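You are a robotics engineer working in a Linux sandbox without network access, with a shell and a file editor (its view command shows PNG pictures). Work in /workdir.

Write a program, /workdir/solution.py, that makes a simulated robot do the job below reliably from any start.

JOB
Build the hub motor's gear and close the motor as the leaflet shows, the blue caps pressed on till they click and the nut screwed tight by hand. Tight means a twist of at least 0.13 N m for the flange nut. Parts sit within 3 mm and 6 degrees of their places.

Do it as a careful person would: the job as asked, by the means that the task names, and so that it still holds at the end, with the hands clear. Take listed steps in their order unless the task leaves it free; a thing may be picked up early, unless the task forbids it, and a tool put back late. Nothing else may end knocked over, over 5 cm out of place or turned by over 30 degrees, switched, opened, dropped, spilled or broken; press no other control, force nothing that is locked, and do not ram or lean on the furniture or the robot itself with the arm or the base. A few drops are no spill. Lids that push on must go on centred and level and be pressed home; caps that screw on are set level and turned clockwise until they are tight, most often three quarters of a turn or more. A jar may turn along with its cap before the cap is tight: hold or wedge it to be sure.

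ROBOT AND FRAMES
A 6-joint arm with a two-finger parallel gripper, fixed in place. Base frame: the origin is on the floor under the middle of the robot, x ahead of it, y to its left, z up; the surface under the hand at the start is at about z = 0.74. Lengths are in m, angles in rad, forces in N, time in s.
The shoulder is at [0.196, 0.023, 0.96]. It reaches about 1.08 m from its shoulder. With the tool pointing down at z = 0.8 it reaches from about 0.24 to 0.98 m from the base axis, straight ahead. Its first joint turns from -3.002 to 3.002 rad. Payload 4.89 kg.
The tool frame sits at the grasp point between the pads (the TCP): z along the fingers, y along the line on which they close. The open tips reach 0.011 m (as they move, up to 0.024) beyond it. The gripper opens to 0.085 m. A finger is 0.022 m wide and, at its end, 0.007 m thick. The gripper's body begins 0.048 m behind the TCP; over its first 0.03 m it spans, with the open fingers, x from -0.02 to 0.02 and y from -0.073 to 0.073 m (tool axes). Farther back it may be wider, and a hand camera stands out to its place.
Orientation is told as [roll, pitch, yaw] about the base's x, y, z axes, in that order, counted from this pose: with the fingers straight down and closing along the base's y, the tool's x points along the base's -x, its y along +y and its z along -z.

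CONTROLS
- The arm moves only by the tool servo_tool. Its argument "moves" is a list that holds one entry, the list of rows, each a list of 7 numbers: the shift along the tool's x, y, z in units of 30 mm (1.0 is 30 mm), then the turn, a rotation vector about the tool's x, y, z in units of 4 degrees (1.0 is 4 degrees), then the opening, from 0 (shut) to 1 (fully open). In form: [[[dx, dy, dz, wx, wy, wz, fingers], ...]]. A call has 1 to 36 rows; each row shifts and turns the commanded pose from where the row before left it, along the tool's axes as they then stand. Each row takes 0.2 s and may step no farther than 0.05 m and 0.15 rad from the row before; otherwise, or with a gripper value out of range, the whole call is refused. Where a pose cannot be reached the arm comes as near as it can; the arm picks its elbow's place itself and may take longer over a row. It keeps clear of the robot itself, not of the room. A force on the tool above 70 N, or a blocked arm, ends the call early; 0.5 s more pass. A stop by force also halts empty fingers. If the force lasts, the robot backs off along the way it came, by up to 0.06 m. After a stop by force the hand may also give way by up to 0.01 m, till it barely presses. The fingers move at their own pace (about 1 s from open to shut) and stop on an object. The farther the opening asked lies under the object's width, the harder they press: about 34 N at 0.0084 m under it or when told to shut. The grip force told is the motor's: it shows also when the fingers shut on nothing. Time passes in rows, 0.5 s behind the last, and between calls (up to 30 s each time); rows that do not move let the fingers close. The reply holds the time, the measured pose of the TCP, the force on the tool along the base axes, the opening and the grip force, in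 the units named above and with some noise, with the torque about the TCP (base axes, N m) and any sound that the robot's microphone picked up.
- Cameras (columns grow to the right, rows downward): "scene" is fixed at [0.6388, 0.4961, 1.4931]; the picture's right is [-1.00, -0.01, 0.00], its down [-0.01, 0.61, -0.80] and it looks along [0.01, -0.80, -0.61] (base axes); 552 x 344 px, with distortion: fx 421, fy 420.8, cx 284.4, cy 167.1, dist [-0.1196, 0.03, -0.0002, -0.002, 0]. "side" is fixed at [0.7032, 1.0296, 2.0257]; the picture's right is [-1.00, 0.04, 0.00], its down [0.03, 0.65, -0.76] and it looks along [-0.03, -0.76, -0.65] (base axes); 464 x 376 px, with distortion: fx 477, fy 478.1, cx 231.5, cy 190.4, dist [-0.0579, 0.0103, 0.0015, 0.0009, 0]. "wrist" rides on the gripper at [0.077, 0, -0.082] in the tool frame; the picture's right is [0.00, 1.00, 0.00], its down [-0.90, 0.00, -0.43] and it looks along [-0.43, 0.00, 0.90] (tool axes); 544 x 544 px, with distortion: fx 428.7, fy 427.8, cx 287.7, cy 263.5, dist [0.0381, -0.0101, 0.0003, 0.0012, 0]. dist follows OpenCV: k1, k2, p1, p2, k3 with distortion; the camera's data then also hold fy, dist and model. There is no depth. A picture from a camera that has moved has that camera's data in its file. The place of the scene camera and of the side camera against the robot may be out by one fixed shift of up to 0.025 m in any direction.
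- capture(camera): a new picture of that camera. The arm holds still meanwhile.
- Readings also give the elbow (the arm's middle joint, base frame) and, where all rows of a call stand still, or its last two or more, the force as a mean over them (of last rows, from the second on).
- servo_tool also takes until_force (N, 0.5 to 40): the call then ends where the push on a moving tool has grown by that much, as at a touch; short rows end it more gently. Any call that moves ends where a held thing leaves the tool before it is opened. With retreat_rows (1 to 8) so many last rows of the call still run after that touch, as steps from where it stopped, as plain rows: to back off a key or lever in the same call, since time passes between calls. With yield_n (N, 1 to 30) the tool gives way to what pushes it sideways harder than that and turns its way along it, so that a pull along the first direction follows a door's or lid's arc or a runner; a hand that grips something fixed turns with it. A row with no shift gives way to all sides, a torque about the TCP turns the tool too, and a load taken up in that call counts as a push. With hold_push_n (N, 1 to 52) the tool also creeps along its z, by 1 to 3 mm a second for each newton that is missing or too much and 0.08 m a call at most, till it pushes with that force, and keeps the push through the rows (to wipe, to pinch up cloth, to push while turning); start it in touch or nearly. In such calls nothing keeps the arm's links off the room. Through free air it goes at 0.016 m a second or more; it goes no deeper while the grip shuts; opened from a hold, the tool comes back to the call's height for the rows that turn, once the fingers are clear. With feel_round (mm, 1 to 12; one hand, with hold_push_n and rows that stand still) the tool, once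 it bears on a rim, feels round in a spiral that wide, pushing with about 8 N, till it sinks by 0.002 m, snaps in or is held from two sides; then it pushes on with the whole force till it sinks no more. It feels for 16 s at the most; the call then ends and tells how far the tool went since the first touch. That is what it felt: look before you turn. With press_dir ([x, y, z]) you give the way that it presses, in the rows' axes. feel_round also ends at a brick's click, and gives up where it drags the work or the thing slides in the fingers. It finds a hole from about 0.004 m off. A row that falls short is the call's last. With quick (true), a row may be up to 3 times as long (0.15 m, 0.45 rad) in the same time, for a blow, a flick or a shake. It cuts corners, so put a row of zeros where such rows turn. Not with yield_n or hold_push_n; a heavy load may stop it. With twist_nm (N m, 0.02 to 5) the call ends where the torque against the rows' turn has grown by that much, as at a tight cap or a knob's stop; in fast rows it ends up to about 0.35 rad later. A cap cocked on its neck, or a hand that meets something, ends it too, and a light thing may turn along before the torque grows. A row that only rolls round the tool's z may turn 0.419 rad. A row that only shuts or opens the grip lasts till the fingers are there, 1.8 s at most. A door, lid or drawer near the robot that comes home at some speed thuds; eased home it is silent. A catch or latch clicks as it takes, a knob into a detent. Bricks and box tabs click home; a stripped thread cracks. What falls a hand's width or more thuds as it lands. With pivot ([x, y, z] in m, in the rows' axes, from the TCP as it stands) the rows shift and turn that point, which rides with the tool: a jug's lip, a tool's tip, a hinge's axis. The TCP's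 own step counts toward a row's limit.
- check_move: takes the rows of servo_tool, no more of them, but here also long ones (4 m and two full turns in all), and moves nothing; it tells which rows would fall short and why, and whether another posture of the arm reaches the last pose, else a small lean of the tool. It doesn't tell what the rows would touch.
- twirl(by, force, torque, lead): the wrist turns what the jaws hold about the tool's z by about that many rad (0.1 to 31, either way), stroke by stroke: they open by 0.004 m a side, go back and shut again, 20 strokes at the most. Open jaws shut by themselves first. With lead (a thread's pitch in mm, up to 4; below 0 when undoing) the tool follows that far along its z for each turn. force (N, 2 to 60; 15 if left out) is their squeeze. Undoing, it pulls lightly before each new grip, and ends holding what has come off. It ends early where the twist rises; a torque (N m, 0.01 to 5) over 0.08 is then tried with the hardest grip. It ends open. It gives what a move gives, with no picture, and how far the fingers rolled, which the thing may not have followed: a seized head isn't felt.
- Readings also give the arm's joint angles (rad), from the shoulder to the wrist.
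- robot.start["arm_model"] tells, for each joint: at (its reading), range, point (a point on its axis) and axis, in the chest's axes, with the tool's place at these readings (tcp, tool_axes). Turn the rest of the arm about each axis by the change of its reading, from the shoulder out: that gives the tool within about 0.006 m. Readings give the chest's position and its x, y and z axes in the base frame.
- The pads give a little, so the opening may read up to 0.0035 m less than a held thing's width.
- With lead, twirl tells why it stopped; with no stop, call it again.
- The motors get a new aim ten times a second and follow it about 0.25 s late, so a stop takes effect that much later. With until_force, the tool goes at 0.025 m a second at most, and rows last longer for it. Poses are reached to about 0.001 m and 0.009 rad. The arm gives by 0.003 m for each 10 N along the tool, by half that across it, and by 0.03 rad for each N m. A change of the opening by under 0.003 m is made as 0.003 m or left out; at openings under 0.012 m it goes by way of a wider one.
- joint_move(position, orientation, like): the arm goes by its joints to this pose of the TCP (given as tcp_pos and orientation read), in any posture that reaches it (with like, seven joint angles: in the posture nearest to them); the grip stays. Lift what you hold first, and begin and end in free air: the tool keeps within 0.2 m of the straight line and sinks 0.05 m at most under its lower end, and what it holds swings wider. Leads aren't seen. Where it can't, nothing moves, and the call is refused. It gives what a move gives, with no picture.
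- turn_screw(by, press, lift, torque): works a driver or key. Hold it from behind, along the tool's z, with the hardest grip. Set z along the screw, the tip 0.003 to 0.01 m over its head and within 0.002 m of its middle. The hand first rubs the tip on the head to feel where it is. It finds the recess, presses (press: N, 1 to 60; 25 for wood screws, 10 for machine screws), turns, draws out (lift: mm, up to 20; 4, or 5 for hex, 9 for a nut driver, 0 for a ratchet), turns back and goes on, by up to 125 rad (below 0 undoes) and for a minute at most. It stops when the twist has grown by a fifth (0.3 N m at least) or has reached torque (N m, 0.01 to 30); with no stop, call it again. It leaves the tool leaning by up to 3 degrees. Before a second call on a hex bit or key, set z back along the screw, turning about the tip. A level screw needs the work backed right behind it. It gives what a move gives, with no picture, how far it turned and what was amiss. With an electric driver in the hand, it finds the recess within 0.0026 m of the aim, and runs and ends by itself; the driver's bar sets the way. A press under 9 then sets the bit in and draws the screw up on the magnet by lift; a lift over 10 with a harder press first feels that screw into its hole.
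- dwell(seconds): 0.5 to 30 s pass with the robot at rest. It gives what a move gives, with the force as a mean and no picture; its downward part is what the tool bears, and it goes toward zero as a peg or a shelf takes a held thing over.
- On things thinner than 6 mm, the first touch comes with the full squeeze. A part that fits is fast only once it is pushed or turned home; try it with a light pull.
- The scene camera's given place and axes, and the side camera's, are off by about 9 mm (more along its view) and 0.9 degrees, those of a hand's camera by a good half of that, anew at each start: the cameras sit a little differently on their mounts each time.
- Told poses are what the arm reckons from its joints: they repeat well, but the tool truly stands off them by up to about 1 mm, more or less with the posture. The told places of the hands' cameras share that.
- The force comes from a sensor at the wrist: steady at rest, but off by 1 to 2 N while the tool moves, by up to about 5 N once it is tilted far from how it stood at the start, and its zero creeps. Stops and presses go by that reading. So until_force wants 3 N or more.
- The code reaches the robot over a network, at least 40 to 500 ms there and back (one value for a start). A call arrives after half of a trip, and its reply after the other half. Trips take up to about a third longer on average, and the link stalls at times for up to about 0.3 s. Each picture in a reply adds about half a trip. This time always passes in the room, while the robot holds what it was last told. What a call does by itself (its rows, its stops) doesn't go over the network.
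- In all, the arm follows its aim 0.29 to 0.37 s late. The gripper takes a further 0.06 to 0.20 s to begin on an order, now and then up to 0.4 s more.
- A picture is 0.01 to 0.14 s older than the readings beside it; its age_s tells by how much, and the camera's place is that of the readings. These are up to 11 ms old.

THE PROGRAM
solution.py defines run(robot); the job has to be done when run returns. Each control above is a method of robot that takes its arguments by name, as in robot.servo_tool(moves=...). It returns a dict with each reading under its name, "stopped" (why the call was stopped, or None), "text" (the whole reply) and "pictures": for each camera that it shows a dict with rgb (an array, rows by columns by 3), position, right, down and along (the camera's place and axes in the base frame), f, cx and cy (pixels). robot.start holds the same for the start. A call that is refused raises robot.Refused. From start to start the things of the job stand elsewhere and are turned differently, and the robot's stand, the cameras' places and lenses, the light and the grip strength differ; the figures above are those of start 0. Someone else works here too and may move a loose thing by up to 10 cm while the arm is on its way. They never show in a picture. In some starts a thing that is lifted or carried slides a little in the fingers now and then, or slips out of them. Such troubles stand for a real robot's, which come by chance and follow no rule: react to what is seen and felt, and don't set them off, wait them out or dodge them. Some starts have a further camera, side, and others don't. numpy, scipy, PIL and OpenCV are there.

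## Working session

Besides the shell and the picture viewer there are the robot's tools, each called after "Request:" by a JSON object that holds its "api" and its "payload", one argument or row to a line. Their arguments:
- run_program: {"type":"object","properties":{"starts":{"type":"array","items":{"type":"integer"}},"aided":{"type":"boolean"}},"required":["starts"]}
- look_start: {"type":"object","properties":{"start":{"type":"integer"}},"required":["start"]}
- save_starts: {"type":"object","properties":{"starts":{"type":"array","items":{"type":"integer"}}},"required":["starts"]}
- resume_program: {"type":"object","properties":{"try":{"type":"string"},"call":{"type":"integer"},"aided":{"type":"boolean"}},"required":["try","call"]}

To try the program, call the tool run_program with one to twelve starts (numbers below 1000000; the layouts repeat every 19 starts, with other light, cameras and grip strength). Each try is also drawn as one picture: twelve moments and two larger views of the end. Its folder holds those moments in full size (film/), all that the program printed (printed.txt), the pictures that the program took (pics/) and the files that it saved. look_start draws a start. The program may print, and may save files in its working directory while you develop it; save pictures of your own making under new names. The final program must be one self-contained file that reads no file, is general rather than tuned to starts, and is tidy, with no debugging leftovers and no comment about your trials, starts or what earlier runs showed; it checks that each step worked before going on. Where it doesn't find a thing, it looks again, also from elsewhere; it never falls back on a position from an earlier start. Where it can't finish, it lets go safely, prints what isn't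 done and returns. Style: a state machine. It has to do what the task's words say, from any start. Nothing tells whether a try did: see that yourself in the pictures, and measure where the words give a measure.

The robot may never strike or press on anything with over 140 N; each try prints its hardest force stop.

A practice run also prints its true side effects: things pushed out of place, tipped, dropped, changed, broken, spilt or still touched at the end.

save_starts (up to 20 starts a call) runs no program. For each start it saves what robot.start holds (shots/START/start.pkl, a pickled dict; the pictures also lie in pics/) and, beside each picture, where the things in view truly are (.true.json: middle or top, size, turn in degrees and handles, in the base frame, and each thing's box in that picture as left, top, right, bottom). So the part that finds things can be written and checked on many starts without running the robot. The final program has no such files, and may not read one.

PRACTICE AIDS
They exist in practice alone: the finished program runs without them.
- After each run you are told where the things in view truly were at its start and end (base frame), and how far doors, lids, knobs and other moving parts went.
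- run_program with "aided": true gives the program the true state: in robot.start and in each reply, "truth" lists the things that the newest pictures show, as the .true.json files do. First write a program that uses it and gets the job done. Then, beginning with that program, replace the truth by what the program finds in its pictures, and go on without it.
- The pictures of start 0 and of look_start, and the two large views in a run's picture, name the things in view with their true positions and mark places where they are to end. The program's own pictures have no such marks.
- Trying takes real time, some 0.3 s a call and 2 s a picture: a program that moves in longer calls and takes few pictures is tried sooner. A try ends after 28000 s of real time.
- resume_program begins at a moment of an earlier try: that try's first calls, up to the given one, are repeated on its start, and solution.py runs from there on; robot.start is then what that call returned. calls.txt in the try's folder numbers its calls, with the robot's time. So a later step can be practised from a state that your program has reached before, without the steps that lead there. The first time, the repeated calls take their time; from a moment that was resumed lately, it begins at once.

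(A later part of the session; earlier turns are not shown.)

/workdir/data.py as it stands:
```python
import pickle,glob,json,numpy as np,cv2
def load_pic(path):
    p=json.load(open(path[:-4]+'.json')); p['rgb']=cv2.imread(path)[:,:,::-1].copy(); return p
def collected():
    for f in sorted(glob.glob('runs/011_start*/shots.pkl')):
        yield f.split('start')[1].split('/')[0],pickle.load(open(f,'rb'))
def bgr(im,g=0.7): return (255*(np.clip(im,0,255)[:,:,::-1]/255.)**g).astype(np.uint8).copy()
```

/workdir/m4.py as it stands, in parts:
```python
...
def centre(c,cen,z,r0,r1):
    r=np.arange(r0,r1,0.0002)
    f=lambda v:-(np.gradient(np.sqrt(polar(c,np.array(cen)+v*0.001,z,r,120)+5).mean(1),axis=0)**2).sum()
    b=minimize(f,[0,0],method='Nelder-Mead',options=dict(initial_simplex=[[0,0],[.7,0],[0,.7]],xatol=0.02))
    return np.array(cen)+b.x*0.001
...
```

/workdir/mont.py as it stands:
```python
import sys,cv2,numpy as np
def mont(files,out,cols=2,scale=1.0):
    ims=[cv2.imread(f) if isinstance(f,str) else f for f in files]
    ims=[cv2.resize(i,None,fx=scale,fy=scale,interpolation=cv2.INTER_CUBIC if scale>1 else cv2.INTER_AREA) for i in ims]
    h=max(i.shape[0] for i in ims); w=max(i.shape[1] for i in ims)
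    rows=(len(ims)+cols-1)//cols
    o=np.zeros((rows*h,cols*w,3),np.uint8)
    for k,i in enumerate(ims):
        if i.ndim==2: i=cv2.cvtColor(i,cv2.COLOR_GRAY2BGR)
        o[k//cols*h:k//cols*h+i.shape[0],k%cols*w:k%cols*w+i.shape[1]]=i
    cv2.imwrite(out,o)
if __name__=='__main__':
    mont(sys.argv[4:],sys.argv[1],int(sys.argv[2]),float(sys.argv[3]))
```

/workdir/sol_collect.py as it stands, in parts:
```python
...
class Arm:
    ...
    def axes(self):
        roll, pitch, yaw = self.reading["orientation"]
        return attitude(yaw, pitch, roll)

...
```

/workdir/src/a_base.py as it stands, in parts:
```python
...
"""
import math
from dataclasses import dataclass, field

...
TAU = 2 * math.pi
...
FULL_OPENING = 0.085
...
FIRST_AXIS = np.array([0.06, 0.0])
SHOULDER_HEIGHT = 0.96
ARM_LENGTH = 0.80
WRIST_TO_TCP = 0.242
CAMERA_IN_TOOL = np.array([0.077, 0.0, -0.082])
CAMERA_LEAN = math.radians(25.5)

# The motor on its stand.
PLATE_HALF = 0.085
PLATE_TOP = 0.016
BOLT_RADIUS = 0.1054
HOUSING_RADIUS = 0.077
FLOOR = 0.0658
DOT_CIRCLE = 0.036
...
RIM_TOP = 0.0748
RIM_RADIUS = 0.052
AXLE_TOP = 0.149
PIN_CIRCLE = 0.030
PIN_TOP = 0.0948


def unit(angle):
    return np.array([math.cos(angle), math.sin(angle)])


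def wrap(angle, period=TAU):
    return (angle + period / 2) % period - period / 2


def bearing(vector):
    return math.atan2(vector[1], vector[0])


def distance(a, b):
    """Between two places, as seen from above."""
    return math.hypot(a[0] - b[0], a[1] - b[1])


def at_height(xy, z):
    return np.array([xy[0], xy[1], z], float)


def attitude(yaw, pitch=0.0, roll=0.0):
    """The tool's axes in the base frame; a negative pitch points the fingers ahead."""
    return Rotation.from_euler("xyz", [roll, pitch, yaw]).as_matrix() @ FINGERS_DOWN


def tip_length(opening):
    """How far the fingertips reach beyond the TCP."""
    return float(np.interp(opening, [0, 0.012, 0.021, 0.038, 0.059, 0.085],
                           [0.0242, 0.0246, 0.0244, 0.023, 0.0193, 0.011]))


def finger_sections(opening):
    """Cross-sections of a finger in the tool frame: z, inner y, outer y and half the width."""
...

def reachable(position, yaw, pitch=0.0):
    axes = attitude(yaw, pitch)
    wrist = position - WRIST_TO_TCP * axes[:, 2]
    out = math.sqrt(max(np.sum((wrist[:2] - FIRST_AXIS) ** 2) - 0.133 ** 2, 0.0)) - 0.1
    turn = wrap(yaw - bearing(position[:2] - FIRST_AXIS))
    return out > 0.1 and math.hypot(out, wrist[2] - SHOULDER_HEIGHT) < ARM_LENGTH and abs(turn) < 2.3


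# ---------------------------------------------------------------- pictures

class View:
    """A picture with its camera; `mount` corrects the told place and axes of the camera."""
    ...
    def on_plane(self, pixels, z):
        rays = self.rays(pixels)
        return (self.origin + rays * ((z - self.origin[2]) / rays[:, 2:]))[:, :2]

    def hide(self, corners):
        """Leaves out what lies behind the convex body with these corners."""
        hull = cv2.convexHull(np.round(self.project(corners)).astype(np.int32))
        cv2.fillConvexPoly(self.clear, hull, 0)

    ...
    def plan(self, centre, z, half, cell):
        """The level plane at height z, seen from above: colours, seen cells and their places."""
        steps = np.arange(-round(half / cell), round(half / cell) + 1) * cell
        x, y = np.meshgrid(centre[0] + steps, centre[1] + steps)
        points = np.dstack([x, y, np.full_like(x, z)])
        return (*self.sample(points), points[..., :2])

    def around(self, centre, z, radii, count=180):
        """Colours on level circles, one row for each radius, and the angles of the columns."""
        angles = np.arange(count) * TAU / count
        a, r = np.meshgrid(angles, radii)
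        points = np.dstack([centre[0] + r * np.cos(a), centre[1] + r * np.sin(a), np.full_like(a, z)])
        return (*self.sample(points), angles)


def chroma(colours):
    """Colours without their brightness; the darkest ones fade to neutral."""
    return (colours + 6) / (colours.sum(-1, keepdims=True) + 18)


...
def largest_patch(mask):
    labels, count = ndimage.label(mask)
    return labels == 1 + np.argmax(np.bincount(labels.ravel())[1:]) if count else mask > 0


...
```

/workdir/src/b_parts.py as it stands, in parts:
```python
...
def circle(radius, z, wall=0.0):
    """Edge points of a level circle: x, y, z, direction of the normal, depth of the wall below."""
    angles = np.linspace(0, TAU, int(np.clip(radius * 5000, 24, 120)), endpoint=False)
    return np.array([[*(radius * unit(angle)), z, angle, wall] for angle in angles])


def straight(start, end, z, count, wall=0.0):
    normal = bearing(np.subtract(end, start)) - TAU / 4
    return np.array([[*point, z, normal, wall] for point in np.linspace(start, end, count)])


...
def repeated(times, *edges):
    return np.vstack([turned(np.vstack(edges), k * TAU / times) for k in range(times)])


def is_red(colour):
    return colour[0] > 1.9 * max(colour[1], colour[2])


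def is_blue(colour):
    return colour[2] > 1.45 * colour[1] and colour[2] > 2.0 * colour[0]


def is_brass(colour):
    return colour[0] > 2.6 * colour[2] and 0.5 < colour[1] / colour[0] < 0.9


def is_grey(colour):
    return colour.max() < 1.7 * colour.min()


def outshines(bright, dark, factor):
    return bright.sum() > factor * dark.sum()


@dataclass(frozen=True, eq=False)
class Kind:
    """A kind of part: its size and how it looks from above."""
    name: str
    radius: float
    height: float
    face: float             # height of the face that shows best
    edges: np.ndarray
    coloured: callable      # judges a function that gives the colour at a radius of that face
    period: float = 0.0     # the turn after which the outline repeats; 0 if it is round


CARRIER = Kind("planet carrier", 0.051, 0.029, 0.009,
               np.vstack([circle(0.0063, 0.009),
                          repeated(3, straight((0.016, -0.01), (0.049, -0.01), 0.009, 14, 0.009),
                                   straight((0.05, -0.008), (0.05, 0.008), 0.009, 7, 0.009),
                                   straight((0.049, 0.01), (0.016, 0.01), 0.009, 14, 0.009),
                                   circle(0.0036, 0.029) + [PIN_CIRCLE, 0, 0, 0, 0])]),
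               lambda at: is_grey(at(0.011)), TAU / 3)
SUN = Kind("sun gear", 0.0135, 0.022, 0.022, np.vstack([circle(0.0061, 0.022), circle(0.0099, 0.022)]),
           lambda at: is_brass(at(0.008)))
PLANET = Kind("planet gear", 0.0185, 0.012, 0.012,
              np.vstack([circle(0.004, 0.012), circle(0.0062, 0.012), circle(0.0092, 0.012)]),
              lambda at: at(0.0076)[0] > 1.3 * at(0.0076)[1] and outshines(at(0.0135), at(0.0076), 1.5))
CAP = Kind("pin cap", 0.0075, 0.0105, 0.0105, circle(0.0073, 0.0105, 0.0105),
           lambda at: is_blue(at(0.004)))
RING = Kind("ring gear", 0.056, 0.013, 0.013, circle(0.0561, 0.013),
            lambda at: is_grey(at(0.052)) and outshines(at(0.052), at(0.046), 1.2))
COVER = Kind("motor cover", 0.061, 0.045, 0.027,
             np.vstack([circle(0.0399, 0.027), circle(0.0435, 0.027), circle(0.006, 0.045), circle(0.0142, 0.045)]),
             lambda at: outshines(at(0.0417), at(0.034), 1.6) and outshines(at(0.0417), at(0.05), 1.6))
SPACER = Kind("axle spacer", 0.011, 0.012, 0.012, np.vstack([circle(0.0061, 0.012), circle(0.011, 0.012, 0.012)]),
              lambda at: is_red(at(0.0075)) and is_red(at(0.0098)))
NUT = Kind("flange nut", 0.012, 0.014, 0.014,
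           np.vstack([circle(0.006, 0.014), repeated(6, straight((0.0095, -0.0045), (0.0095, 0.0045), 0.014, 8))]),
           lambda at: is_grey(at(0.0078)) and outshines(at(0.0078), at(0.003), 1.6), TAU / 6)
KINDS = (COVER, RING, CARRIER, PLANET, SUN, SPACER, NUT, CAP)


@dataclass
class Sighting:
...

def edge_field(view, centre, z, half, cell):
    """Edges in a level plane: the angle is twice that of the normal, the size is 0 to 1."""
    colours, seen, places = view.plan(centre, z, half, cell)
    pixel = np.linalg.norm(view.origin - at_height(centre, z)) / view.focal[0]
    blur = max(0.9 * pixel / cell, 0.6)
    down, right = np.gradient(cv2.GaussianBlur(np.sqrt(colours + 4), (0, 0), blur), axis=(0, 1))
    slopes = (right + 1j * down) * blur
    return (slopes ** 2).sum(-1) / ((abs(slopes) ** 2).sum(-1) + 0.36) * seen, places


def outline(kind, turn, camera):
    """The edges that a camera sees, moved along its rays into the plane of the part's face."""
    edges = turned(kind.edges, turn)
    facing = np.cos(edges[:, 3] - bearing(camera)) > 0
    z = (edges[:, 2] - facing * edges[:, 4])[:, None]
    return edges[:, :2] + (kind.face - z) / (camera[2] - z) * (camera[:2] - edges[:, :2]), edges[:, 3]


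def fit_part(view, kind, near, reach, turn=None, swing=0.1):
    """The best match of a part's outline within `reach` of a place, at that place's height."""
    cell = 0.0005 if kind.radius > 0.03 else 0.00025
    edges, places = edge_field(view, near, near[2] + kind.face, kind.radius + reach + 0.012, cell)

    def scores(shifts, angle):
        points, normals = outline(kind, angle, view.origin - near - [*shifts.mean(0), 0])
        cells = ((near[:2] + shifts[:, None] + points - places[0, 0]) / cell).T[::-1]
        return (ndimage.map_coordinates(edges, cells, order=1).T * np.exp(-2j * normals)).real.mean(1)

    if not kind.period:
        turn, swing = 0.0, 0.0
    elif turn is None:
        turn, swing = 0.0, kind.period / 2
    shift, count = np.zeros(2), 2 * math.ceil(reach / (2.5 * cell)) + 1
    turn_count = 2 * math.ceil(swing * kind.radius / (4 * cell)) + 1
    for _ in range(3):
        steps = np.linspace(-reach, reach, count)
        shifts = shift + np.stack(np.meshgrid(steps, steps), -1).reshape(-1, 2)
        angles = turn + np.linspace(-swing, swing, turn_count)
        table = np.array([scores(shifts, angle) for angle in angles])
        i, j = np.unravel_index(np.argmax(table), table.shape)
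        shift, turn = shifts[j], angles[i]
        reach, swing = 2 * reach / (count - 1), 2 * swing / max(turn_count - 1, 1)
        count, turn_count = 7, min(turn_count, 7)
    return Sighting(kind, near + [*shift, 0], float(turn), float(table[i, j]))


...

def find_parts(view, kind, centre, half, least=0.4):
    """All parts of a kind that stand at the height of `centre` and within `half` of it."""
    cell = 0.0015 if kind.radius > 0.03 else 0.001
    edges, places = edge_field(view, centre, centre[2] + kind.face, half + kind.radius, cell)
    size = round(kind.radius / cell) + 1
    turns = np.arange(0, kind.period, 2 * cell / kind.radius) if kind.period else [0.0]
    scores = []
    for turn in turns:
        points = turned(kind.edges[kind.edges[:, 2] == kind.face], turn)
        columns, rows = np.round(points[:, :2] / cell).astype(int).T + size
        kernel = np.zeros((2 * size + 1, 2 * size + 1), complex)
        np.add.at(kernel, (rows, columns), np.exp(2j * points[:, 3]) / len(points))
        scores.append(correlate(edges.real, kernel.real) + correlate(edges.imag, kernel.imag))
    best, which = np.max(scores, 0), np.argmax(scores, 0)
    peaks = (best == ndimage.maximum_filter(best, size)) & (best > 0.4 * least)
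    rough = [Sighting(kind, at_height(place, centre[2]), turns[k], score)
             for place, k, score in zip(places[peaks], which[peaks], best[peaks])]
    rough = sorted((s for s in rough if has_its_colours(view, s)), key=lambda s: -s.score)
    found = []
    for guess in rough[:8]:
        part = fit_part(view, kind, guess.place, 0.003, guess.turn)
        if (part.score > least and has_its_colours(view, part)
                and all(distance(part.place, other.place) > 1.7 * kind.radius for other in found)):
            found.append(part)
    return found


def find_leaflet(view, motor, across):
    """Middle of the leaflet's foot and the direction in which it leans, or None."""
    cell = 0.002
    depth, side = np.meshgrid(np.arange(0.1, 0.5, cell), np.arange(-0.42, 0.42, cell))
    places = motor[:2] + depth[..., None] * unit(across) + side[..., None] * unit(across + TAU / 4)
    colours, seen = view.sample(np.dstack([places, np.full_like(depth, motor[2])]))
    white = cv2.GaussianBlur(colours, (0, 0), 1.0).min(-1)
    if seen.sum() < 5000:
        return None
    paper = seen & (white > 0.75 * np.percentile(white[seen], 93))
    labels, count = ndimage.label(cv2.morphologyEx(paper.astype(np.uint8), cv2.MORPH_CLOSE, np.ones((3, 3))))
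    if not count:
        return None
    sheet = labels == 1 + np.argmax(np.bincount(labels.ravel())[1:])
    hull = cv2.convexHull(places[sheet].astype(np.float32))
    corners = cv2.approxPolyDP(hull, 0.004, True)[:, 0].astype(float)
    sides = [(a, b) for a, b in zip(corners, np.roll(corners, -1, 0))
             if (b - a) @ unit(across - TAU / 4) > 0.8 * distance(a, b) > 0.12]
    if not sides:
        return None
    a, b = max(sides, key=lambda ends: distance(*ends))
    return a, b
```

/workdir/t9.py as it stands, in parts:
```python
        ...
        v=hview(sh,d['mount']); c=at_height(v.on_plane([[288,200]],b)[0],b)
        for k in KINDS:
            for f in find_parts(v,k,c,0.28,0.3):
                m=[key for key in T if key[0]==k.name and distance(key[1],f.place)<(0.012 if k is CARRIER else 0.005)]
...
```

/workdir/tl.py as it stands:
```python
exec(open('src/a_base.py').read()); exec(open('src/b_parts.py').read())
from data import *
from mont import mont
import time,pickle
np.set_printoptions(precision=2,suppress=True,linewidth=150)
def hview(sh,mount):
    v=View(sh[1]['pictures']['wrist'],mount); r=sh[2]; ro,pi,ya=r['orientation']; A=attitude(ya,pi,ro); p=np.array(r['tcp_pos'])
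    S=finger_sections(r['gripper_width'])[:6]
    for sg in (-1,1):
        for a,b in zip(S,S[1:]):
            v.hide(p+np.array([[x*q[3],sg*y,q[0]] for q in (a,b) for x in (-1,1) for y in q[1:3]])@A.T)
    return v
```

```bash
cd /workdir; python3 - <<'E'
s=open('src/b_parts.py').read()
# visible share in the score, per-kind threshold, grips
s=s.replace('''    return (slopes ** 2).sum(-1) / ((abs(slopes) ** 2).sum(-1) + 0.36) * seen, places''','''    return (slopes ** 2).sum(-1) / ((abs(slopes) ** 2).sum(-1) + 0.36) * seen, seen, places''')
s=s.replace('''    edges, places = edge_field(view, near, near[2]''','''    edges, seen, places = edge_field(view, near, near[2]''')
s=s.replace('''        return (ndimage.map_coordinates(edges, cells, order=1).T * np.exp(-2j * normals)).real.mean(1)
''','''        agreement = (ndimage.map_coordinates(edges, cells, order=1).T * np.exp(-2j * normals)).real.mean(1)
        return agreement / np.maximum(ndimage.map_coordinates(seen, cells, float, order=1).mean(0), least_seen)
''')
s=s.replace("def fit_part(view, kind, near, reach, turn=None, swing=0.1):","def fit_part(view, kind, near, reach, turn=None, swing=0.1, least_seen=0.7):")
s=s.replace('''    edges, places = edge_field(view, centre''','''    edges, _, places = edge_field(view, centre''')
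s=s.replace("def find_parts(view, kind, centre, half, least=0.4):","def find_parts(view, kind, centre, half):")
s=s.replace("(best > 0.4 * least)","(best > 0.35 * kind.clear)").replace("part.score > least and","part.score > kind.clear and")
old=s[s.index("@dataclass(frozen=True, eq=False)\nclass Kind"):s.index("@dataclass\nclass Sighting")]
new='''@dataclass(frozen=True, eq=False)
class Kind:
    """A kind of part: its size, how it looks from above and how the fingers take it."""
    name: str
    radius: float
    height: float
    face: float             # height of the face that shows best
    edges: np.ndarray
    coloured: callable      # judges a function that gives the colour at a radius of that face
    clear: float            # the least score of a clear match
    width: float            # between the fingers
    tips: float             # height of the fingertips above the part's foot
    period: float = 0.0     # the turn after which the outline repeats; 0 if it is round
    holds: tuple = ((0.0, 0.0),)    # where the fingers may take it: ahead of its middle, to the left
    pitch: float = 0.0      # lean of the tool that keeps the hand off the axle


CARRIER = Kind(
    "planet carrier", radius=0.051, height=0.029, face=0.009,
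    edges=np.vstack([circle(0.0063, 0.009),
                     repeated(3, straight((0.016, -0.01), (0.049, -0.01), 0.009, 14, 0.009),
                              straight((0.05, -0.008), (0.05, 0.008), 0.009, 7, 0.009),
                              straight((0.049, 0.01), (0.016, 0.01), 0.009, 14, 0.009),
                              circle(0.0036, 0.029) + [PIN_CIRCLE, 0, 0, 0, 0])]),
    coloured=lambda at: is_grey(at(0.011)),
    clear=0.38, width=0.020, tips=0.003, period=TAU / 3, holds=((0.0275, 0.0),))
SUN = Kind(
    "sun gear", radius=0.0135, height=0.022, face=0.022,
    edges=np.vstack([circle(0.0061, 0.022), circle(0.0099, 0.022)]),
    coloured=lambda at: is_brass(at(0.008)),
    clear=0.5, width=0.0196, tips=0.0135)
PLANET = Kind(
    "planet gear", radius=0.0185, height=0.012, face=0.012,
    edges=np.vstack([circle(0.004, 0.012), circle(0.0062, 0.012), circle(0.0092, 0.012)]),
    coloured=lambda at: at(0.0076)[0] > 1.3 * at(0.0076)[1] and outshines(at(0.0135), at(0.0076), 1.5),
    clear=0.6, width=0.034, tips=0.003)
CAP = Kind(
    "pin cap", radius=0.0075, height=0.0105, face=0.0105,
    edges=circle(0.0073, 0.0105, 0.0105),
    coloured=lambda at: is_blue(at(0.004)),
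    clear=0.5, width=0.0147, tips=0.003)
RING = Kind(
    "ring gear", radius=0.056, height=0.013, face=0.013,
    edges=circle(0.0561, 0.013),
    coloured=lambda at: is_grey(at(0.052)) and outshines(at(0.052), at(0.046), 1.2),
    clear=0.55, width=0.0092, tips=0.002, holds=((0.0, 0.05135), (0.0, -0.05135)), pitch=0.35)
COVER = Kind(
    "motor cover", radius=0.061, height=0.045, face=0.027,
    edges=np.vstack([circle(0.0399, 0.027), circle(0.0435, 0.027), circle(0.006, 0.045), circle(0.0142, 0.045)]),
    coloured=lambda at: outshines(at(0.0417), at(0.034), 1.6) and outshines(at(0.0417), at(0.05), 1.6),
    clear=0.6, width=0.0357, tips=0.031)
SPACER = Kind(
    "axle spacer", radius=0.011, height=0.012, face=0.012,
    edges=np.vstack([circle(0.0061, 0.012), circle(0.011, 0.012, 0.012)]),
    coloured=lambda at: is_red(at(0.0075)) and is_red(at(0.0098)),
    clear=0.55, width=0.022, tips=0.003)
NUT = Kind(
    "flange nut", radius=0.012, height=0.014, face=0.014,
    edges=np.vstack([circle(0.006, 0.014), repeated(6, straight((0.0095, -0.0045), (0.0095, 0.0045), 0.014, 8))]),
    coloured=lambda at: is_grey(at(0.0078)) and outshines(at(0.0078), at(0.003), 1.6),
    clear=0.7, width=0.019, tips=0.005, period=TAU / 6)


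'''
s=s.replace(old,new)
s=s.replace("@dataclass\nclass Sighting","@dataclass(eq=False)\nclass Sighting")
s=s.replace('''    """Middle of the leaflet's foot and the direction in which it leans, or None."""''','''    """The left and right ends of the leaflet's foot, widened by what may be out of view, or None."""''')
s=s.replace('''    labels, count = ndimage.label(cv2.morphologyEx(paper.astype(np.uint8), cv2.MORPH_CLOSE, np.ones((3, 3))))
    if not count:
        return None
    sheet = labels == 1 + np.argmax(np.bincount(labels.ravel())[1:])
    hull''','''    sheet = largest_patch(ndimage.binary_closing(paper))
    if sheet.sum() * cell ** 2 < 0.005:
        return None
    hull''')
s=s.replace('''    a, b = max(sides, key=lambda ends: distance(*ends))
    return a, b
''','''    left, right = max(sides, key=lambda ends: distance(*ends))
    along = (right - left) * max(LEAFLET_WIDTH / distance(left, right), 1.0)
    return right - along, left + along
''')
open('src/b_parts.py','w').write(s)
s=open('src/a_base.py').read()
s=s.replace('''PIN_TOP = 0.0948
''','''PIN_TOP = 0.0948

# The leaflet.
LEAFLET_WIDTH = 0.42
LEAFLET_TOP = 0.267
LEAFLET_LEAN = 0.135
LEAFLET_DEPTH = 0.195
''')
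open('src/a_base.py','w').write(s)
E
cat > t12.py <<'E'
from tl import *
mount=[0,0.0014,-0.011,0.0029,-0.0044,-0.0021]
K={'car':CARRIER,'sun':SUN,'pl':PLANET,'cap':CAP,'ring':RING,'cov':COVER,'sp':SPACER,'nut':NUT}
for r in ('006','007','008','009'):
    for sh in pickle.load(open(f'runs/{r}_start0/shots.pkl','rb')):
        if '_' not in sh[0]: continue
        a,b=sh[0].split('_'); k=K.get(a.rstrip('012'))
        if b not in('over','grip','lift','above','seat') or not k: continue
        rd=sh[2]; ro,pi,ya=rd['orientation']; A=attitude(ya,pi,ro); p=np.array(rd['tcp_pos']); v=hview(sh,mount)
        if b=='over':
            near=at_height(p[:2]+(A[:,0]*(0.0275 if k is CARRIER else 0)+A[:,1]*(0.05135 if k is RING else 0))[:2],0.74)
            f=fit_part(v,k,near,0.005); print('\n',a,'over',(A.T@(f.place-p))[:2]*1000,round(f.score,2),end=' '); continue
        if b=='grip': off=A.T@(at_height(p[:2]+(A[:,0]*(0.0275 if k is CARRIER else 0)+A[:,1]*(0.05135 if k is RING else 0))[:2],0.74)-p)
        f=fit_part(v,k,p+A@off,0.005,least_seen=0.3); print('|',b,(A.T@(f.place-p))[:2]*1000,round(f.score,2),end=' ')
E
python3 t12.py
```

```text
 car over [30.04  0.64] 0.42 | grip [29.16  0.25] 0.21 | lift [29.37  0.07] 0.24 | above [28.97 -0.25] 0.33 | seat [29.37  0.34] 0.24 
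 sun over [ 0.44 -1.14] 0.56 | grip [0.27 0.1 ] 0.54 | lift [0.32 0.44] 0.47 | above [0.01 0.02] 0.39 | seat [0.18 0.12] 0.12 
 pl0 over [-0.53 -0.52] 0.8 | grip [ 1.14 -0.04] 0.65 | lift [ 0.98 -0.04] 0.57 | above [ 1.08 -0.05] 0.34 | seat [-0.44 -0.59] 0.23 
 pl1 over [-0.51  0.21] 0.8 | grip [0.8  0.01] 0.69 | lift [ 0.52 -0.07] 0.55 | above [0.57 0.81] 0.94 | seat [1.01 0.84] 0.65 
 pl2 over [0.25 0.9 ] 0.83 | grip [ 0.11 -0.16] 0.59 | lift [-0.08 -0.21] 0.56 | above [ 0.37 -0.67] 0.69 | seat [ 0.21 -0.35] 0.62 
 cap0 over [0.54 0.9 ] 0.58 | grip [ 0.44 -0.09] 0.28 | lift [ 0.84 -0.38] 0.63 | above [-1.64 -1.27] 0.41 | seat [8.14 0.04] 0.29 
 cap1 over [-0.63 -0.75] 0.58 | grip [-0.12 -0.18] 0.35 | lift [-0.32 -0.39] 0.59 | above [-0.5   0.71] 0.36 | seat [0.72 0.96] 0.42 
 cap2 over [-0.29 -0.4 ] 0.6 | grip [ 0.7  -0.36] 0.28 | lift [ 0.49 -0.17] 0.57 | above [ 1.29 -0.57] 0.46 | seat [ 1.18 -0.96] 0.47 
 ring over [-0.35 52.49] 0.86 | grip [-0.89 51.86] 0.58 | lift [-1.23 51.48] 0.5 | above [ 5.95 51.52] 0.29 | seat [-0.43 50.09] 0.24 
 cov over [-1.04 -0.09] 0.75 | grip [-0.23  0.41] 0.65 | lift [-0.13  0.11] 0.67 | above [-0.23  0.41] 0.69 | seat [0.06 0.51] 0.59 
 sp over [0.7  0.33] 0.78 | grip [0.6  0.24] 0.36 | lift [0.35 0.39] 0.46 | above [0.6  0.24] 0.32 | seat [3.5  1.46] 0.2 
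 nut over [-0.47  0.36] 0.72 | grip [ 1.75 -5.5 ] 0.43 | lift [-2.9   4.87] 0.27 | above [1.31 2.23] 0.18 | seat [5.04 1.34] 0.37 
 nut over [-0.1  -0.13] 0.76 | grip [0.04 0.35] 0.65 | lift [-0.02  0.3 ] 0.36 | above [0.15 0.2 ] 0.49 | seat [ 0.2  -0.15] 0.54 
```

```bash
cd /workdir; cat > t12.py <<'E'
from tl import *
import tl,sys
mount=[0,0.0014,-0.011,0.0029,-0.0044,-0.0021]
K={'car':CARRIER,'sun':SUN,'pl':PLANET,'cap':CAP,'ring':RING,'cov':COVER,'sp':SPACER,'nut':NUT}
st=pickle.load(open('shots/0/start.pkl','rb')); v0=View(st['pictures']['wrist']); o=st['orientation']; A0=attitude(o[2],o[1],o[0])
Rc=v0.axes@A0; pc=A0.T@(v0.origin-st['tcp_pos']); print(pc*1000,Rc.ravel())
def ef(view, centre, z, half, cell):
    colours, seen, places = view.plan(centre, z, half, cell)
    pixel = np.linalg.norm(view.origin - at_height(centre, z)) / view.focal[0]
    blur = max(BL * pixel / cell, 0.6)
    down, right = np.gradient(cv2.GaussianBlur(np.sqrt(colours + 4), (0, 0), blur), axis=(0, 1))
    slopes = (right + 1j * down) * blur
    return (slopes ** 2).sum(-1) / ((abs(slopes) ** 2).sum(-1) + TH) * seen, seen, places
tl.edge_field=ef
for TH,BL in ((0.08,1.3),):
  for r in ('006','007','008','009'):
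    for sh in pickle.load(open(f'runs/{r}_start0/shots.pkl','rb')):
        if '_' not in sh[0]: continue
        a,b=sh[0].split('_'); k=K.get(a.rstrip('012'))
        if b not in('over','grip','lift','above') or not k: continue
        t=View(sh[1]['pictures']['wrist']); A=t.axes.T@Rc; p=t.origin-A@pc; v=hview(sh,mount)
        if b=='over':
            near=at_height(p[:2]+(A[:,0]*(0.0275 if k is CARRIER else 0)+A[:,1]*(0.05135 if k is RING else 0))[:2],0.74)
            f=fit_part(v,k,near,0.005); P=f.place; print('\n',a,'over',round(f.score,2),end=' '); continue
        if b=='grip': off=A.T@(at_height(p[:2]+(A[:,0]*(0.0275 if k is CARRIER else 0)+A[:,1]*(0.05135 if k is RING else 0))[:2],0.74)-p); print((A.T@(P-p))[:2]*1000,end=' ')
        f=fit_part(v,k,p+A@off,0.005,least_seen=0.3); print('|',b,(A.T@(f.place-p))[:2]*1000,round(f.score,2),end=' ')
E
python3 t12.py
```

```text
[ 76.2   -0.05 -80.7 ] [-0.    1.    0.   -0.9  -0.   -0.43 -0.43 -0.    0.9 ]

 car over 0.67 [29.1  -0.49] | grip [29.52 -0.25] 0.38 | lift [29.24 -0.57] 0.43 | above [29.3  -0.38] 0.48 
 sun over 0.73 [-0.91 -0.46] | grip [-0.37 -0.39] 0.77 | lift [-0.22 -0.14] 0.72 | above [-0.46 -0.18] 0.59 
 pl0 over 0.96 [ 0.21 -0.16] | grip [ 0.96 -0.25] 0.9 | lift [ 0.9  -0.22] 0.84 | above [0.9  0.24] 0.43 
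 pl1 over 0.95 [-0.29 -0.4 ] | grip [ 0.41 -0.27] 0.92 | lift [ 0.41 -0.27] 0.82 | above [ 0.56 -0.27] 0.98 
 pl2 over 0.96 [-0.55 -0.06] | grip [-0.06 -0.23] 0.88 | lift [-0.02 -0.32] 0.83 | above [ 0.03 -0.13] 0.84 
 cap0 over 0.88 [ 0.57 -0.2 ] | grip [ 0.8  -0.29] 0.61 | lift [ 0.83 -0.53] 0.77 | above [-1.73 -1.94] 0.5 
 cap1 over 0.86 [-0.51 -0.41] | grip [-0.32 -0.61] 0.6 | lift [-0.3 -0.7] 0.71 | above [-0.75 -0.08] 0.49 
 cap2 over 0.89 [ 0.11 -0.45] | grip [ 0.48 -0.24] 0.56 | lift [ 0.38 -0.42] 0.74 | above [ 0.93 -0.25] 0.56 
 ring over 0.96 [ 0.33 50.98] | grip [-0.84 50.71] 0.72 | lift [-0.71 50.74] 0.64 | above [-0.89 51.08] 0.5 
 cov over 0.93 [ 0.5  -0.15] | grip [ 0.3  -0.16] 0.85 | lift [ 0.21 -0.44] 0.87 | above [0.3  0.04] 0.89 
 sp over 0.94 [-0.07 -0.79] | grip [ 0.5 -0.4] 0.64 | lift [0.75 0.14] 0.63 | above [ 0.6  -0.49] 0.53 
 nut over 0.87 [ 0.06 -0.15] | grip [ 0.63 -5.72] 0.52 | lift [-3.1   7.21] 0.48 | above [1.51 2.08] 0.19 
 nut over 0.9 [ 0.13 -0.68] | grip [ 0.13 -0.34] 0.88 | lift [ 0.23 -0.34] 0.67 | above [ 0.06 -0.23] 0.68 
```

```bash
cd /workdir; python3 - <<'E'
s=open('src/b_parts.py').read()
old=s[s.index("def edge_field("):s.index("def outline(")]
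new='''def edge_field(view, kind, centre, half, cell, shaded=False):
    """Edges in the plane of a part's face: the angle is twice the normal's, the size is 0 to 1."""
    face = centre + [0, 0, kind.face]
    colours, seen, places = view.plan(centre, face[2], half, cell)
    pixel = np.linalg.norm(view.origin - face) / view.focal[0]
    blur = max((1.3 if shaded else 0.9) * pixel / cell, 0.6)
    down, right = np.gradient(cv2.GaussianBlur(kind.tones(colours), (0, 0), blur), axis=(0, 1))
    slopes = (right + 1j * down) * blur
    faint = 0.08 if shaded else 0.36
    return (slopes ** 2).sum(-1) / ((abs(slopes) ** 2).sum(-1) + faint) * seen, seen, places


'''
s=s.replace(old,new)
s=s.replace("swing=0.1, least_seen=0.7):","swing=0.1, shaded=False):")
s=s.replace("edge_field(view, near, near[2] + kind.face, kind.radius + reach + 0.012, cell)","edge_field(view, kind, near, kind.radius + reach + 0.012, cell, shaded)\n    least_seen = 0.3 if shaded else 0.7")
s=s.replace("edge_field(view, centre, centre[2] + kind.face, half + kind.radius, cell)","edge_field(view, kind, centre, half + kind.radius, cell)")
s=s.replace('''@dataclass(frozen=True, eq=False)
class Kind:''','''def even_tones(colours):
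    return np.sqrt(colours + 4)


def blue_tones(colours):
    c = chroma(colours)
    return np.repeat(20 * np.clip(c[..., 2:] - c[..., :2].max(-1, keepdims=True), 0.02, 0.2), 3, -1)


@dataclass(frozen=True, eq=False)
class Kind:''')
s=s.replace('''    period: float = 0.0 ''','''    tones: callable = even_tones    # what its edges are looked for in
    period: float = 0.0 ''')
s=s.replace("clear=0.5, width=0.0147, tips=0.003)","clear=0.5, width=0.0147, tips=0.003, tones=blue_tones)")
open('src/b_parts.py','w').write(s)
s=open('t12.py').read()
s=s.replace("tl.edge_field=ef","").replace("least_seen=0.3","shaded=True").replace("        if b not in","        if k is not CAP or b not in")
open('t12.py','w').write(s)
E
python3 t12.py; sed -i 's/find_parts(v,k,c,0.28,0.3)/find_parts(v,k,c,0.28)/; s/for k in KINDS:/for k in (CAP,):/' t9.py; python3 t9.py | grep -i cap
```

```text
[ 76.2   -0.05 -80.7 ] [-0.    1.    0.   -0.9  -0.   -0.43 -0.43 -0.    0.9 ]

 cap0 over 0.89 [ 0.35 -0.16] | grip [ 0.89 -0.42] 0.92 | lift [ 0.99 -0.38] 0.9 | above [0.92 0.03] 0.06 
 cap1 over 0.88 [-0.79 -0.34] | grip [-0.13 -0.4 ] 0.9 | lift [-0.1  -0.34] 0.83 | above [-0.19  0.92] 0.6 
 cap2 over 0.89 [-0.04 -0.29] | grip [ 0.69 -0.43] 0.87 | lift [ 0.6 -0.3] 0.87 | above [ 0.64 -0.76] 0.63 pin cap LOW [(0.9, '31'), (0.9, '37'), (0.91, '20'), (0.91, '20')] BAD 3 [(0.6, '32', 15, (0.45), (0.42), ''), (0.55, '20', 14, (0.48), (0.15), ''), (0.51, '37', 14, (0.48), (0.11), '')]
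```

```bash
cd /workdir; cat > t13.py <<'E'
from tl import *
ims=[]
for sh in pickle.load(open(f'runs/007_start0/shots.pkl','rb')):
    if sh[0] in('cap0_above','cap1_above','cap2_above','cap1_lift'):
        im=sh[1]['pictures']['wrist']['rgb'][270:400,220:350].astype(np.float32)
        ims+=[bgr(im,0.5),(blue_tones(cv2.GaussianBlur(im,(0,0),1))[...,0]*60).astype(np.uint8)]
mont(ims,'v/a.png',4,2.5)
E
python3 t13.py
```

```text
(no output)
```

View /workdir/v/a.png

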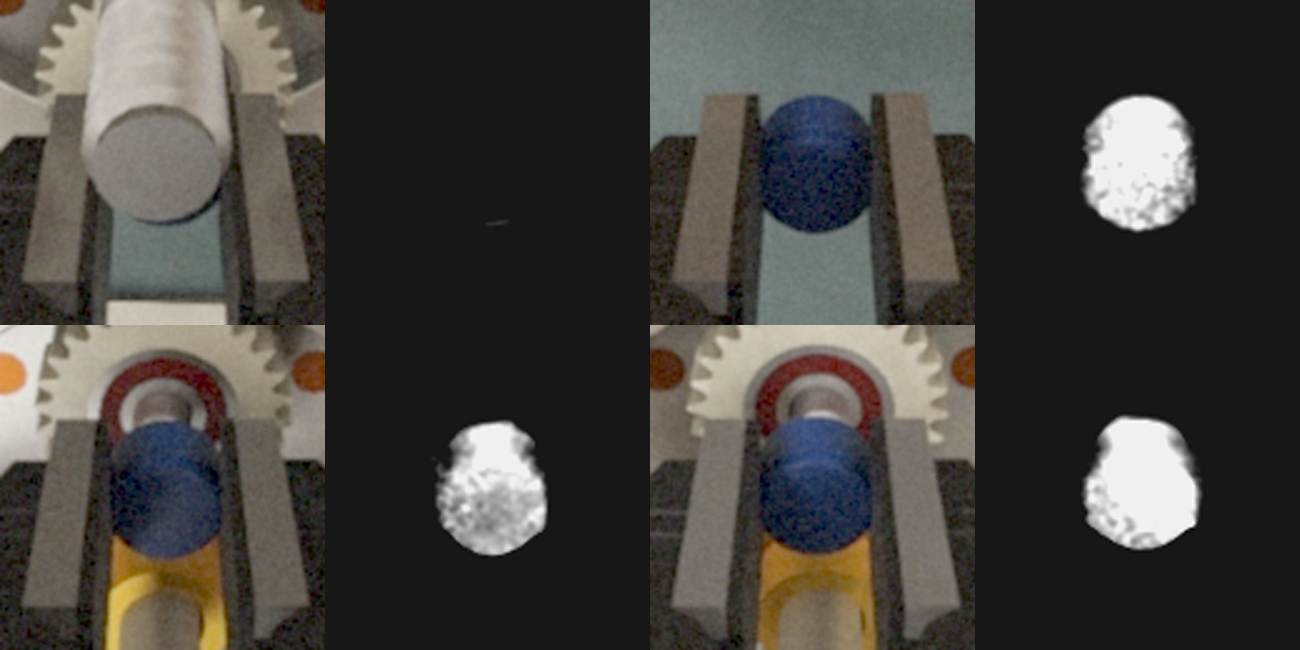

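```bash
cd /workdir; cat > src/c_arm.py <<'E'


# ---------------------------------------------------------------- the arm

@dataclass(frozen=True, eq=False)
class Pose:
    position: np.ndarray
    yaw: float
    pitch: float = 0.0

    @property
    def axes(self):
        return attitude(self.yaw, self.pitch)

    def shifted(self, shift):
        return Pose(self.position + shift, self.yaw, self.pitch)

    def at(self, z):
        return Pose(at_height(self.position, z), self.yaw, self.pitch)

    def towards(self, other, share):
        return Pose(self.position + share * (other.position - self.position),
                    self.yaw + share * (other.yaw - self.yaw), self.pitch + share * (other.pitch - self.pitch))

    @property
    def reachable(self):
        wrist = self.position - WRIST_TO_TCP * self.axes[:, 2]
        out = math.sqrt(max(distance(wrist, FIRST_AXIS) ** 2 - WRIST_ASIDE ** 2, 0.0)) - WRIST_AHEAD
        return (out > 0.1 and math.hypot(out, wrist[2] - SHOULDER_HEIGHT) < ARM_LENGTH
                and abs(self.yaw - outwards(self.position)) < 2.3)


def outwards(place):
    """The direction away from the robot's first axis."""
    return bearing(place[:2] - FIRST_AXIS)


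def nearest_yaw(yaw, period, place):
    """Of the yaws that differ by whole periods, the one that keeps the camera on the robot's side."""
    return outwards(place) + wrap(yaw - outwards(place), period)


class Arm:
    """Straight moves in the base frame, and the hand camera."""

    def __init__(self, robot):
        self.robot = robot
        self.reading = robot.start
        self.asked_opening = min(robot.start["gripper_width"], FULL_OPENING)
        self.mount = np.zeros(6)
        camera = View(robot.start["pictures"]["wrist"])
        self.camera_axes = camera.axes @ self.axes
        self.camera_place = (camera.origin - self.position) @ self.axes

    @property
    def position(self):
        return np.array(self.reading["tcp_pos"], float)

    @property
    def axes(self):
        roll, pitch, yaw = self.reading["orientation"]
        return attitude(yaw, pitch, roll)

    @property
    def pose(self):
        """With the yaw unwrapped as the wrist joint has it."""
        joints, (_, pitch, yaw) = self.reading["joint angles"], self.reading["orientation"]
        rough = joints[0] - joints[6]
        return Pose(self.position, rough + wrap(yaw - rough), pitch)

    @property
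    def opening(self):
        return self.reading["gripper_width"]

    @property
    def told(self):
        """What the last reply said in words."""
        return self.reading["text"]

    def row(self, shift=(0, 0, 0), turn=(0, 0, 0)):
        return [float(v) for v in (*np.divide(shift, 0.03), *np.divide(turn, math.radians(4)),
                                   self.asked_opening / FULL_OPENING)]

    def send(self, rows, **options):
        """Runs the rows; true if nothing stopped them."""
        for first in range(0, len(rows), 36):
            self.reading = self.robot.servo_tool(moves=[rows[first:first + 36]], **options)
            if self.reading["stopped"]:
                return False
        return True

    def rest(self, count=2, **options):
        return self.send([self.row()] * count, **options)

    def set_opening(self, opening):
        self.asked_opening = float(np.clip(opening, 0.0, FULL_OPENING))
        return self.rest(3)

    def move(self, goal, step=0.035, **options):
        """A straight line that starts and ends gently; true if nothing stopped it."""
        start, shift = self.pose, goal.position - self.position
        first = np.array([start.yaw, start.pitch, self.reading["orientation"][0]])
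        last = np.array([goal.yaw, goal.pitch, 0.0])
        count = max(np.linalg.norm(shift) / step, np.linalg.norm(last - first) / 0.125)
        pace = np.ones(max(1, math.ceil(count)))
        if len(pace) > 2:
            pace = np.r_[0.4, pace, 0.4]
        rows, axes = [], self.axes
        for share, done in zip(pace / pace.sum(), np.cumsum(pace) / pace.sum()):
            following = attitude(*(first + (last - first) * done))
            rows.append(self.row(axes.T @ shift * share, Rotation.from_matrix(axes.T @ following).as_rotvec()))
            axes = following
        return self.send(rows + [self.row()] * 2, **options)

    def lower(self, goal, force):
        """Goes to the goal by feel; true if something was touched on the way."""
        return not self.move(goal, step=0.005, until_force=force)

    def look(self):
        """A picture from the hand, without the fingers; it also knows where the tool stood."""
        picture = self.robot.capture(camera="wrist")["pictures"]["wrist"]
        told, view = View(picture), View(picture, self.mount)
        view.tool_axes = told.axes.T @ self.camera_axes
        view.tool_place = told.origin - view.tool_axes @ self.camera_place
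        sections = finger_sections(self.opening)[:6]
        for side in (-1, 1):
            for piece in zip(sections, sections[1:]):
                corners = [[x, side * y, z] for z, *ys, half in piece for y in ys for x in (-half, half)]
                view.hide(view.tool_place + corners @ view.tool_axes.T)
        return view
E
cat > src/d_bench.py <<'E'


# ---------------------------------------------------------------- the bench

def hand_shape(opening):
    """The fingers, the gripper's body and the camera as balls in the tool frame: x, y, z, radius."""
    sections = finger_sections(opening)[::-1]
    balls = [[0.085, 0, -0.097, 0.035], [0, 0, -0.125, 0.045], [0, 0, -0.18, 0.05]]
    for z in np.linspace(sections[0, 0], sections[-1, 0], 21):
        inner, outer, half = (np.interp(z, sections[:, 0], sections[:, k]) for k in (1, 2, 3))
        balls += [[x, side * y, z, 0] for side in (-1, 1)
                  for y in (inner, (inner + outer) / 2, outer) for x in np.linspace(-half, half, 5)]
    return np.array(balls)


def camera_pose(point, height, yaw, lean=0.26):
    """A pose from which the camera, `height` above a point, sees it `lean` off straight down."""
    for pitch in np.arange(0, -0.75, -0.05):
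        camera = at_height(point[:2] - unit(yaw) * height * math.tan(lean - pitch), point[2] + height)
        pose = Pose(camera - attitude(yaw, pitch) @ CAMERA_IN_TOOL, yaw, pitch)
        if pose.reachable:
            return pose
    return None


@dataclass
class Grip:
    pose: Pose
    opening: float
    room: float             # between the hand and what stands near
    plain: bool             # the part can go on the motor as it is held


@dataclass
class Bench:
    """What stands where. The motor's place is on the bench top, below its axle."""
    motor: np.ndarray
    across: float           # over the bench, away from the robot
    notch: float
    leaflet: tuple = None
    parts: list = field(default_factory=list)

    @property
    def top(self):
        return self.motor[2]

    def place(self, depth, left):
        """A place on the bench top, told from the motor."""
        return self.motor + [*(depth * unit(self.across) + left * unit(self.across + TAU / 4)), 0]

    def leaflet_frame(self):
        left, right = self.leaflet
        along = bearing(right - left)
        return (left + right) / 2, unit(along), unit(along + TAU / 4), distance(left, right) / 2

    def gaps(self, points, without=None):
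        """How far points are from the nearest thing that stands on the bench."""
        z = points[..., 2] - self.top

        def gap(aside, above):
            return np.hypot(np.maximum(aside, 0), np.maximum(above, 0)) + np.minimum(np.maximum(aside, above), 0)

        def from_axis(place):
            return np.hypot(points[..., 0] - place[0], points[..., 1] - place[1])

        plate = abs((points - self.motor)[..., :2] @ np.c_[unit(self.across), unit(self.across + TAU / 4)])
        gaps = [gap(gap(plate[..., 0] - PLATE_HALF, plate[..., 1] - PLATE_HALF), z - PLATE_TOP - 0.004)]
        gaps += [gap(from_axis(self.motor) - radius, z - top) for radius, top in MOTOR_OUTLINE]
        gaps += [gap(from_axis(part.place) - part.kind.radius, z - part.kind.height)
                 for part in self.parts if part is not without]
        if self.leaflet:
            middle, along, back, half = self.leaflet_frame()
            depth = (points[..., :2] - middle) @ back
            before = (z * LEAFLET_LEAN - depth * LEAFLET_TOP) / math.hypot(LEAFLET_LEAN, LEAFLET_TOP)
            gaps.append(gap(abs((points[..., :2] - middle) @ along) - half, np.maximum(before, z - LEAFLET_TOP)))
        return np.min(gaps, 0)

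    def room(self, pose, shape, without=None):
        """The least gap between a hand of this shape, with the wrist behind it, and those things."""
        wrist = pose.position - WRIST_TO_TCP * pose.axes[:, 2]
        plane = outwards(wrist) - math.asin(min(WRIST_ASIDE / distance(wrist, FIRST_AXIS), 1.0))
        joint = wrist - [*(WRIST_AHEAD * unit(plane)), 0]
        forearm = joint - [*(WRIST_ASIDE * unit(plane + TAU / 4)), 0]
        points = np.vstack([pose.position + shape[:, :3] @ pose.axes.T, wrist, joint, forearm])
        return float(np.min(self.gaps(points, without) - np.r_[shape[:, 3], 0.06, 0.06, 0.06]))

    def hide_fixtures(self, view):
        for radius, top in MOTOR_OUTLINE:
            view.hide(self.motor + np.vstack([circle(radius, z)[:, :3] for z in (PLATE_TOP, top)]))
        if self.leaflet:
            back = self.leaflet_frame()[2]
            view.hide([[*(end + depth * back), self.top + z] for end in self.leaflet
                       for depth, z in ((0, 0), (LEAFLET_LEAN, LEAFLET_TOP), (LEAFLET_DEPTH, 0))])

    def take_note(self, view, wanted):
        """Brings the list of loose parts up to date; `wanted` counts the loose parts of each kind."""
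        self.hide_fixtures(view)
        centre = at_height(view.on_plane([view.middle * [1, 0.8]], self.top)[0], self.top)
        half = min(0.65 * np.linalg.norm(view.origin - centre), 0.33)
        for kind, count in wanted.items():
            found = [part for part in find_parts(view, kind, centre, half) if self.may_lie_at(part)]
            found.sort(key=lambda part: -part.score)
            others = [part for part in self.parts if part.kind is not kind]
            elsewhere = [part for part in self.parts if part.kind is kind
                         and all(distance(part.place, new.place) > 0.012 for new in found)
                         and not self.in_plain_view(view, part, centre, half)]
            self.parts = others + (found + elsewhere)[:count]

    def may_lie_at(self, part):
        return (distance(part.place, FIRST_AXIS) < 1.15 and distance(part.place, self.motor) < 0.72
                and not any(other.kind in (COVER, CARRIER, PLANET) and other.kind is not part.kind
                            and distance(other.place, part.place) < 0.3 * other.kind.radius < other.kind.radius
                            and part.kind is NUT for other in self.parts))

    @staticmethod
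    def in_plain_view(view, part, centre, half):
        _, seen, _ = view.around(part.place, part.place[2] + part.kind.face, [part.kind.radius + 0.005], 24)
        return seen.all() and distance(part.place, centre) < 0.7 * half

    def plan_grip(self, part, avoid=()):
        """The way to take a part that leaves the hand most room, or None if it is out of reach."""
        kind, ahead = part.kind, outwards(part.place)
        if kind.period:
            stride = kind.period / (2 if kind is NUT else 1)
            yaws = nearest_yaw(part.turn, stride, part.place) + stride * np.arange(-4, 5)
        else:
            yaws = ahead + np.arange(-15, 16) * 0.15
        best, least_cost = None, np.inf
        for pitch, shift, margin in itertools.product(
                dict.fromkeys((kind.pitch, 0.0, -0.15, -0.3, -0.45, -0.6)), (0, -0.004, 0.004), (0.013, 0.008)):
            plain = pitch == kind.pitch and not shift
            handicap = (0 if plain else 5) + 3 * abs(pitch - kind.pitch) + 250 * abs(shift) + (margin < 0.01)
            opening = max(kind.width, 0.022 * (kind is NUT)) + margin
            shape = hand_shape(opening)
            shape[:, 2] += tip_length(kind.width) - tip_length(opening)
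            for yaw, (forward, left) in itertools.product(sorted(yaws, key=lambda y: abs(y - ahead)), kind.holds):
                cost = handicap + abs(yaw - ahead) + 6 * sum(abs(yaw - tried) < 0.3 for tried in avoid)
                if cost >= least_cost:
                    continue
                tips = part.place + [*((forward + shift) * unit(yaw) + left * unit(yaw + TAU / 4)),
                                     kind.tips + FINGER_HALF_WIDTH * abs(math.sin(pitch))]
                pose = Pose(tips - tip_length(kind.width) * attitude(yaw, pitch)[:, 2], yaw, pitch)
                if pose.reachable:
                    room = self.room(pose, shape, part)
                    cost += np.interp(room, [-0.05, 0, 0.002, 0.005, 0.012], [200, 16, 8, 2.5, 0])
                    if cost < least_cost:
                        best, least_cost = Grip(pose, opening, room, plain), cost
        return best

    def free_place(self, kind, near):
        """A place with room all round, on the robot's side of the motor and close to `near`."""
        places = np.array([self.place(depth, left) for depth in np.arange(-0.14, 0.03, 0.02)
                           for left in np.arange(-0.36, 0.37, 0.02)])
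        room = np.minimum(self.gaps(places) - kind.radius, 0.05)
        far = np.array([distance(p, near) + 5 * max(distance(p, FIRST_AXIS) - 0.78, 0) for p in places])
        return places[np.argmax(room - 0.05 * far)]
E
python3 - <<'E'
s=open('/workdir/src/a_base.py').read()
old=s[s.index("def reachable(position"):s.index("# ---------------------------------------------------------------- pictures")]
s=s.replace(old,'')
s=s.replace("import math\n","import itertools\nimport math\n")
s=s.replace("WRIST_TO_TCP = 0.242\n","WRIST_TO_TCP = 0.242\nWRIST_ASIDE = 0.133\nWRIST_AHEAD = 0.1\nFINGER_HALF_WIDTH = 0.011\n")
s=s.replace("HOUSING_RADIUS = 0.077\n","")
s=s.replace("RIM_RADIUS = 0.052\n","")
s=s.replace("PIN_TOP = 0.0948\n","PIN_TOP = 0.0948\nMOTOR_OUTLINE = ((0.077, RIM_TOP), (0.061, 0.104), (0.018, 0.122), (0.012, AXLE_TOP))   # radius, top\n")
open('/workdir/src/a_base.py','w').write(s)
E
cat > tl.py <<'E'
import glob
for _f in sorted(glob.glob('/workdir/src/[a-d]_*.py')): exec(open(_f).read())
from data import *
from mont import mont
import time,pickle
np.set_printoptions(precision=2,suppress=True,linewidth=150)
def hview(sh,mount):
    v=View(sh[1]['pictures']['wrist'],mount); r=sh[2]; ro,pi,ya=r['orientation']; A=attitude(ya,pi,ro); p=np.array(r['tcp_pos'])
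    S=finger_sections(r['gripper_width'])[:6]
    for sg in (-1,1):
        for a,b in zip(S,S[1:]):
            v.hide(p+np.array([[x*q[3],sg*y,q[0]] for q in (a,b) for x in (-1,1) for y in q[1:3]])@A.T)
    return v
E
cat > t14.py <<'E'
from tl import *
W={COVER:1,RING:1,CARRIER:1,PLANET:3,SUN:1,SPACER:1,NUT:1,CAP:3}
for s,d in collected():
    b=d['motor'][2]-FLOOR; t0=time.time()
    B=Bench(at_height(d['motor'],b),d['across'],d['across'])
    B.leaflet=find_leaflet(hview(d['shots'][13],d['mount']),B.motor,B.across)
    for sh in d['shots']:
        if sh[0]=='survey': B.take_note(hview(sh,d['mount']),W)
    print(s,len(B.parts),round(time.time()-t0),end=' '); t0=time.time()
    for k in (CARRIER,SUN,PLANET,CAP,RING,COVER,SPACER,NUT):
        for p in [p for p in B.parts if p.kind is k]:
            g=B.plan_grip(p); B.parts.remove(p)
            if g is None: print(k.name,'NONE',end='; ')
            elif g.room<0.01 or not g.plain or abs(g.pose.yaw-outwards(p.place))>1.1: print(k.name,'room %.0f dyaw %.1f pitch %.2f plain %d'%(g.room*1000,g.pose.yaw-outwards(p.place),g.pose.pitch,g.plain),end='; ')
    print(round(time.time()-t0))
E
python3 t14.py
```

```text
20 12 12 0
22 12 12 planet gear room 105 dyaw 0.0 pitch -0.15 plain 0; 0
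24 12 11 sun gear room 13 dyaw -2.0 pitch 0.00 plain 1; pin cap room 2 dyaw -0.4 pitch -0.60 plain 0; 1
28 12 12 planet gear room 54 dyaw 0.0 pitch -0.30 plain 0; planet gear room 86 dyaw 0.0 pitch -0.30 plain 0; flange nut room 8 dyaw -1.8 pitch 0.00 plain 1; 0
29 12 12 sun gear room 7 dyaw -0.5 pitch 0.00 plain 1; planet gear room 102 dyaw 0.0 pitch -0.15 plain 0; axle spacer room 4 dyaw 2.2 pitch -0.60 plain 0; 1
31 12 12 planet gear room 14 dyaw -1.9 pitch 0.00 plain 1; pin cap room 5 dyaw -0.3 pitch -0.60 plain 0; 1
32 12 11 0
33 12 12 0
34 12 11 sun gear room 16 dyaw -1.6 pitch 0.00 plain 1; axle spacer room 4 dyaw 1.3 pitch 0.00 plain 1; 0
35 12 12 axle spacer room 9 dyaw -2.0 pitch 0.00 plain 1; 0
37 12 11 planet gear room 12 dyaw -0.9 pitch -0.15 plain 0; 0
```

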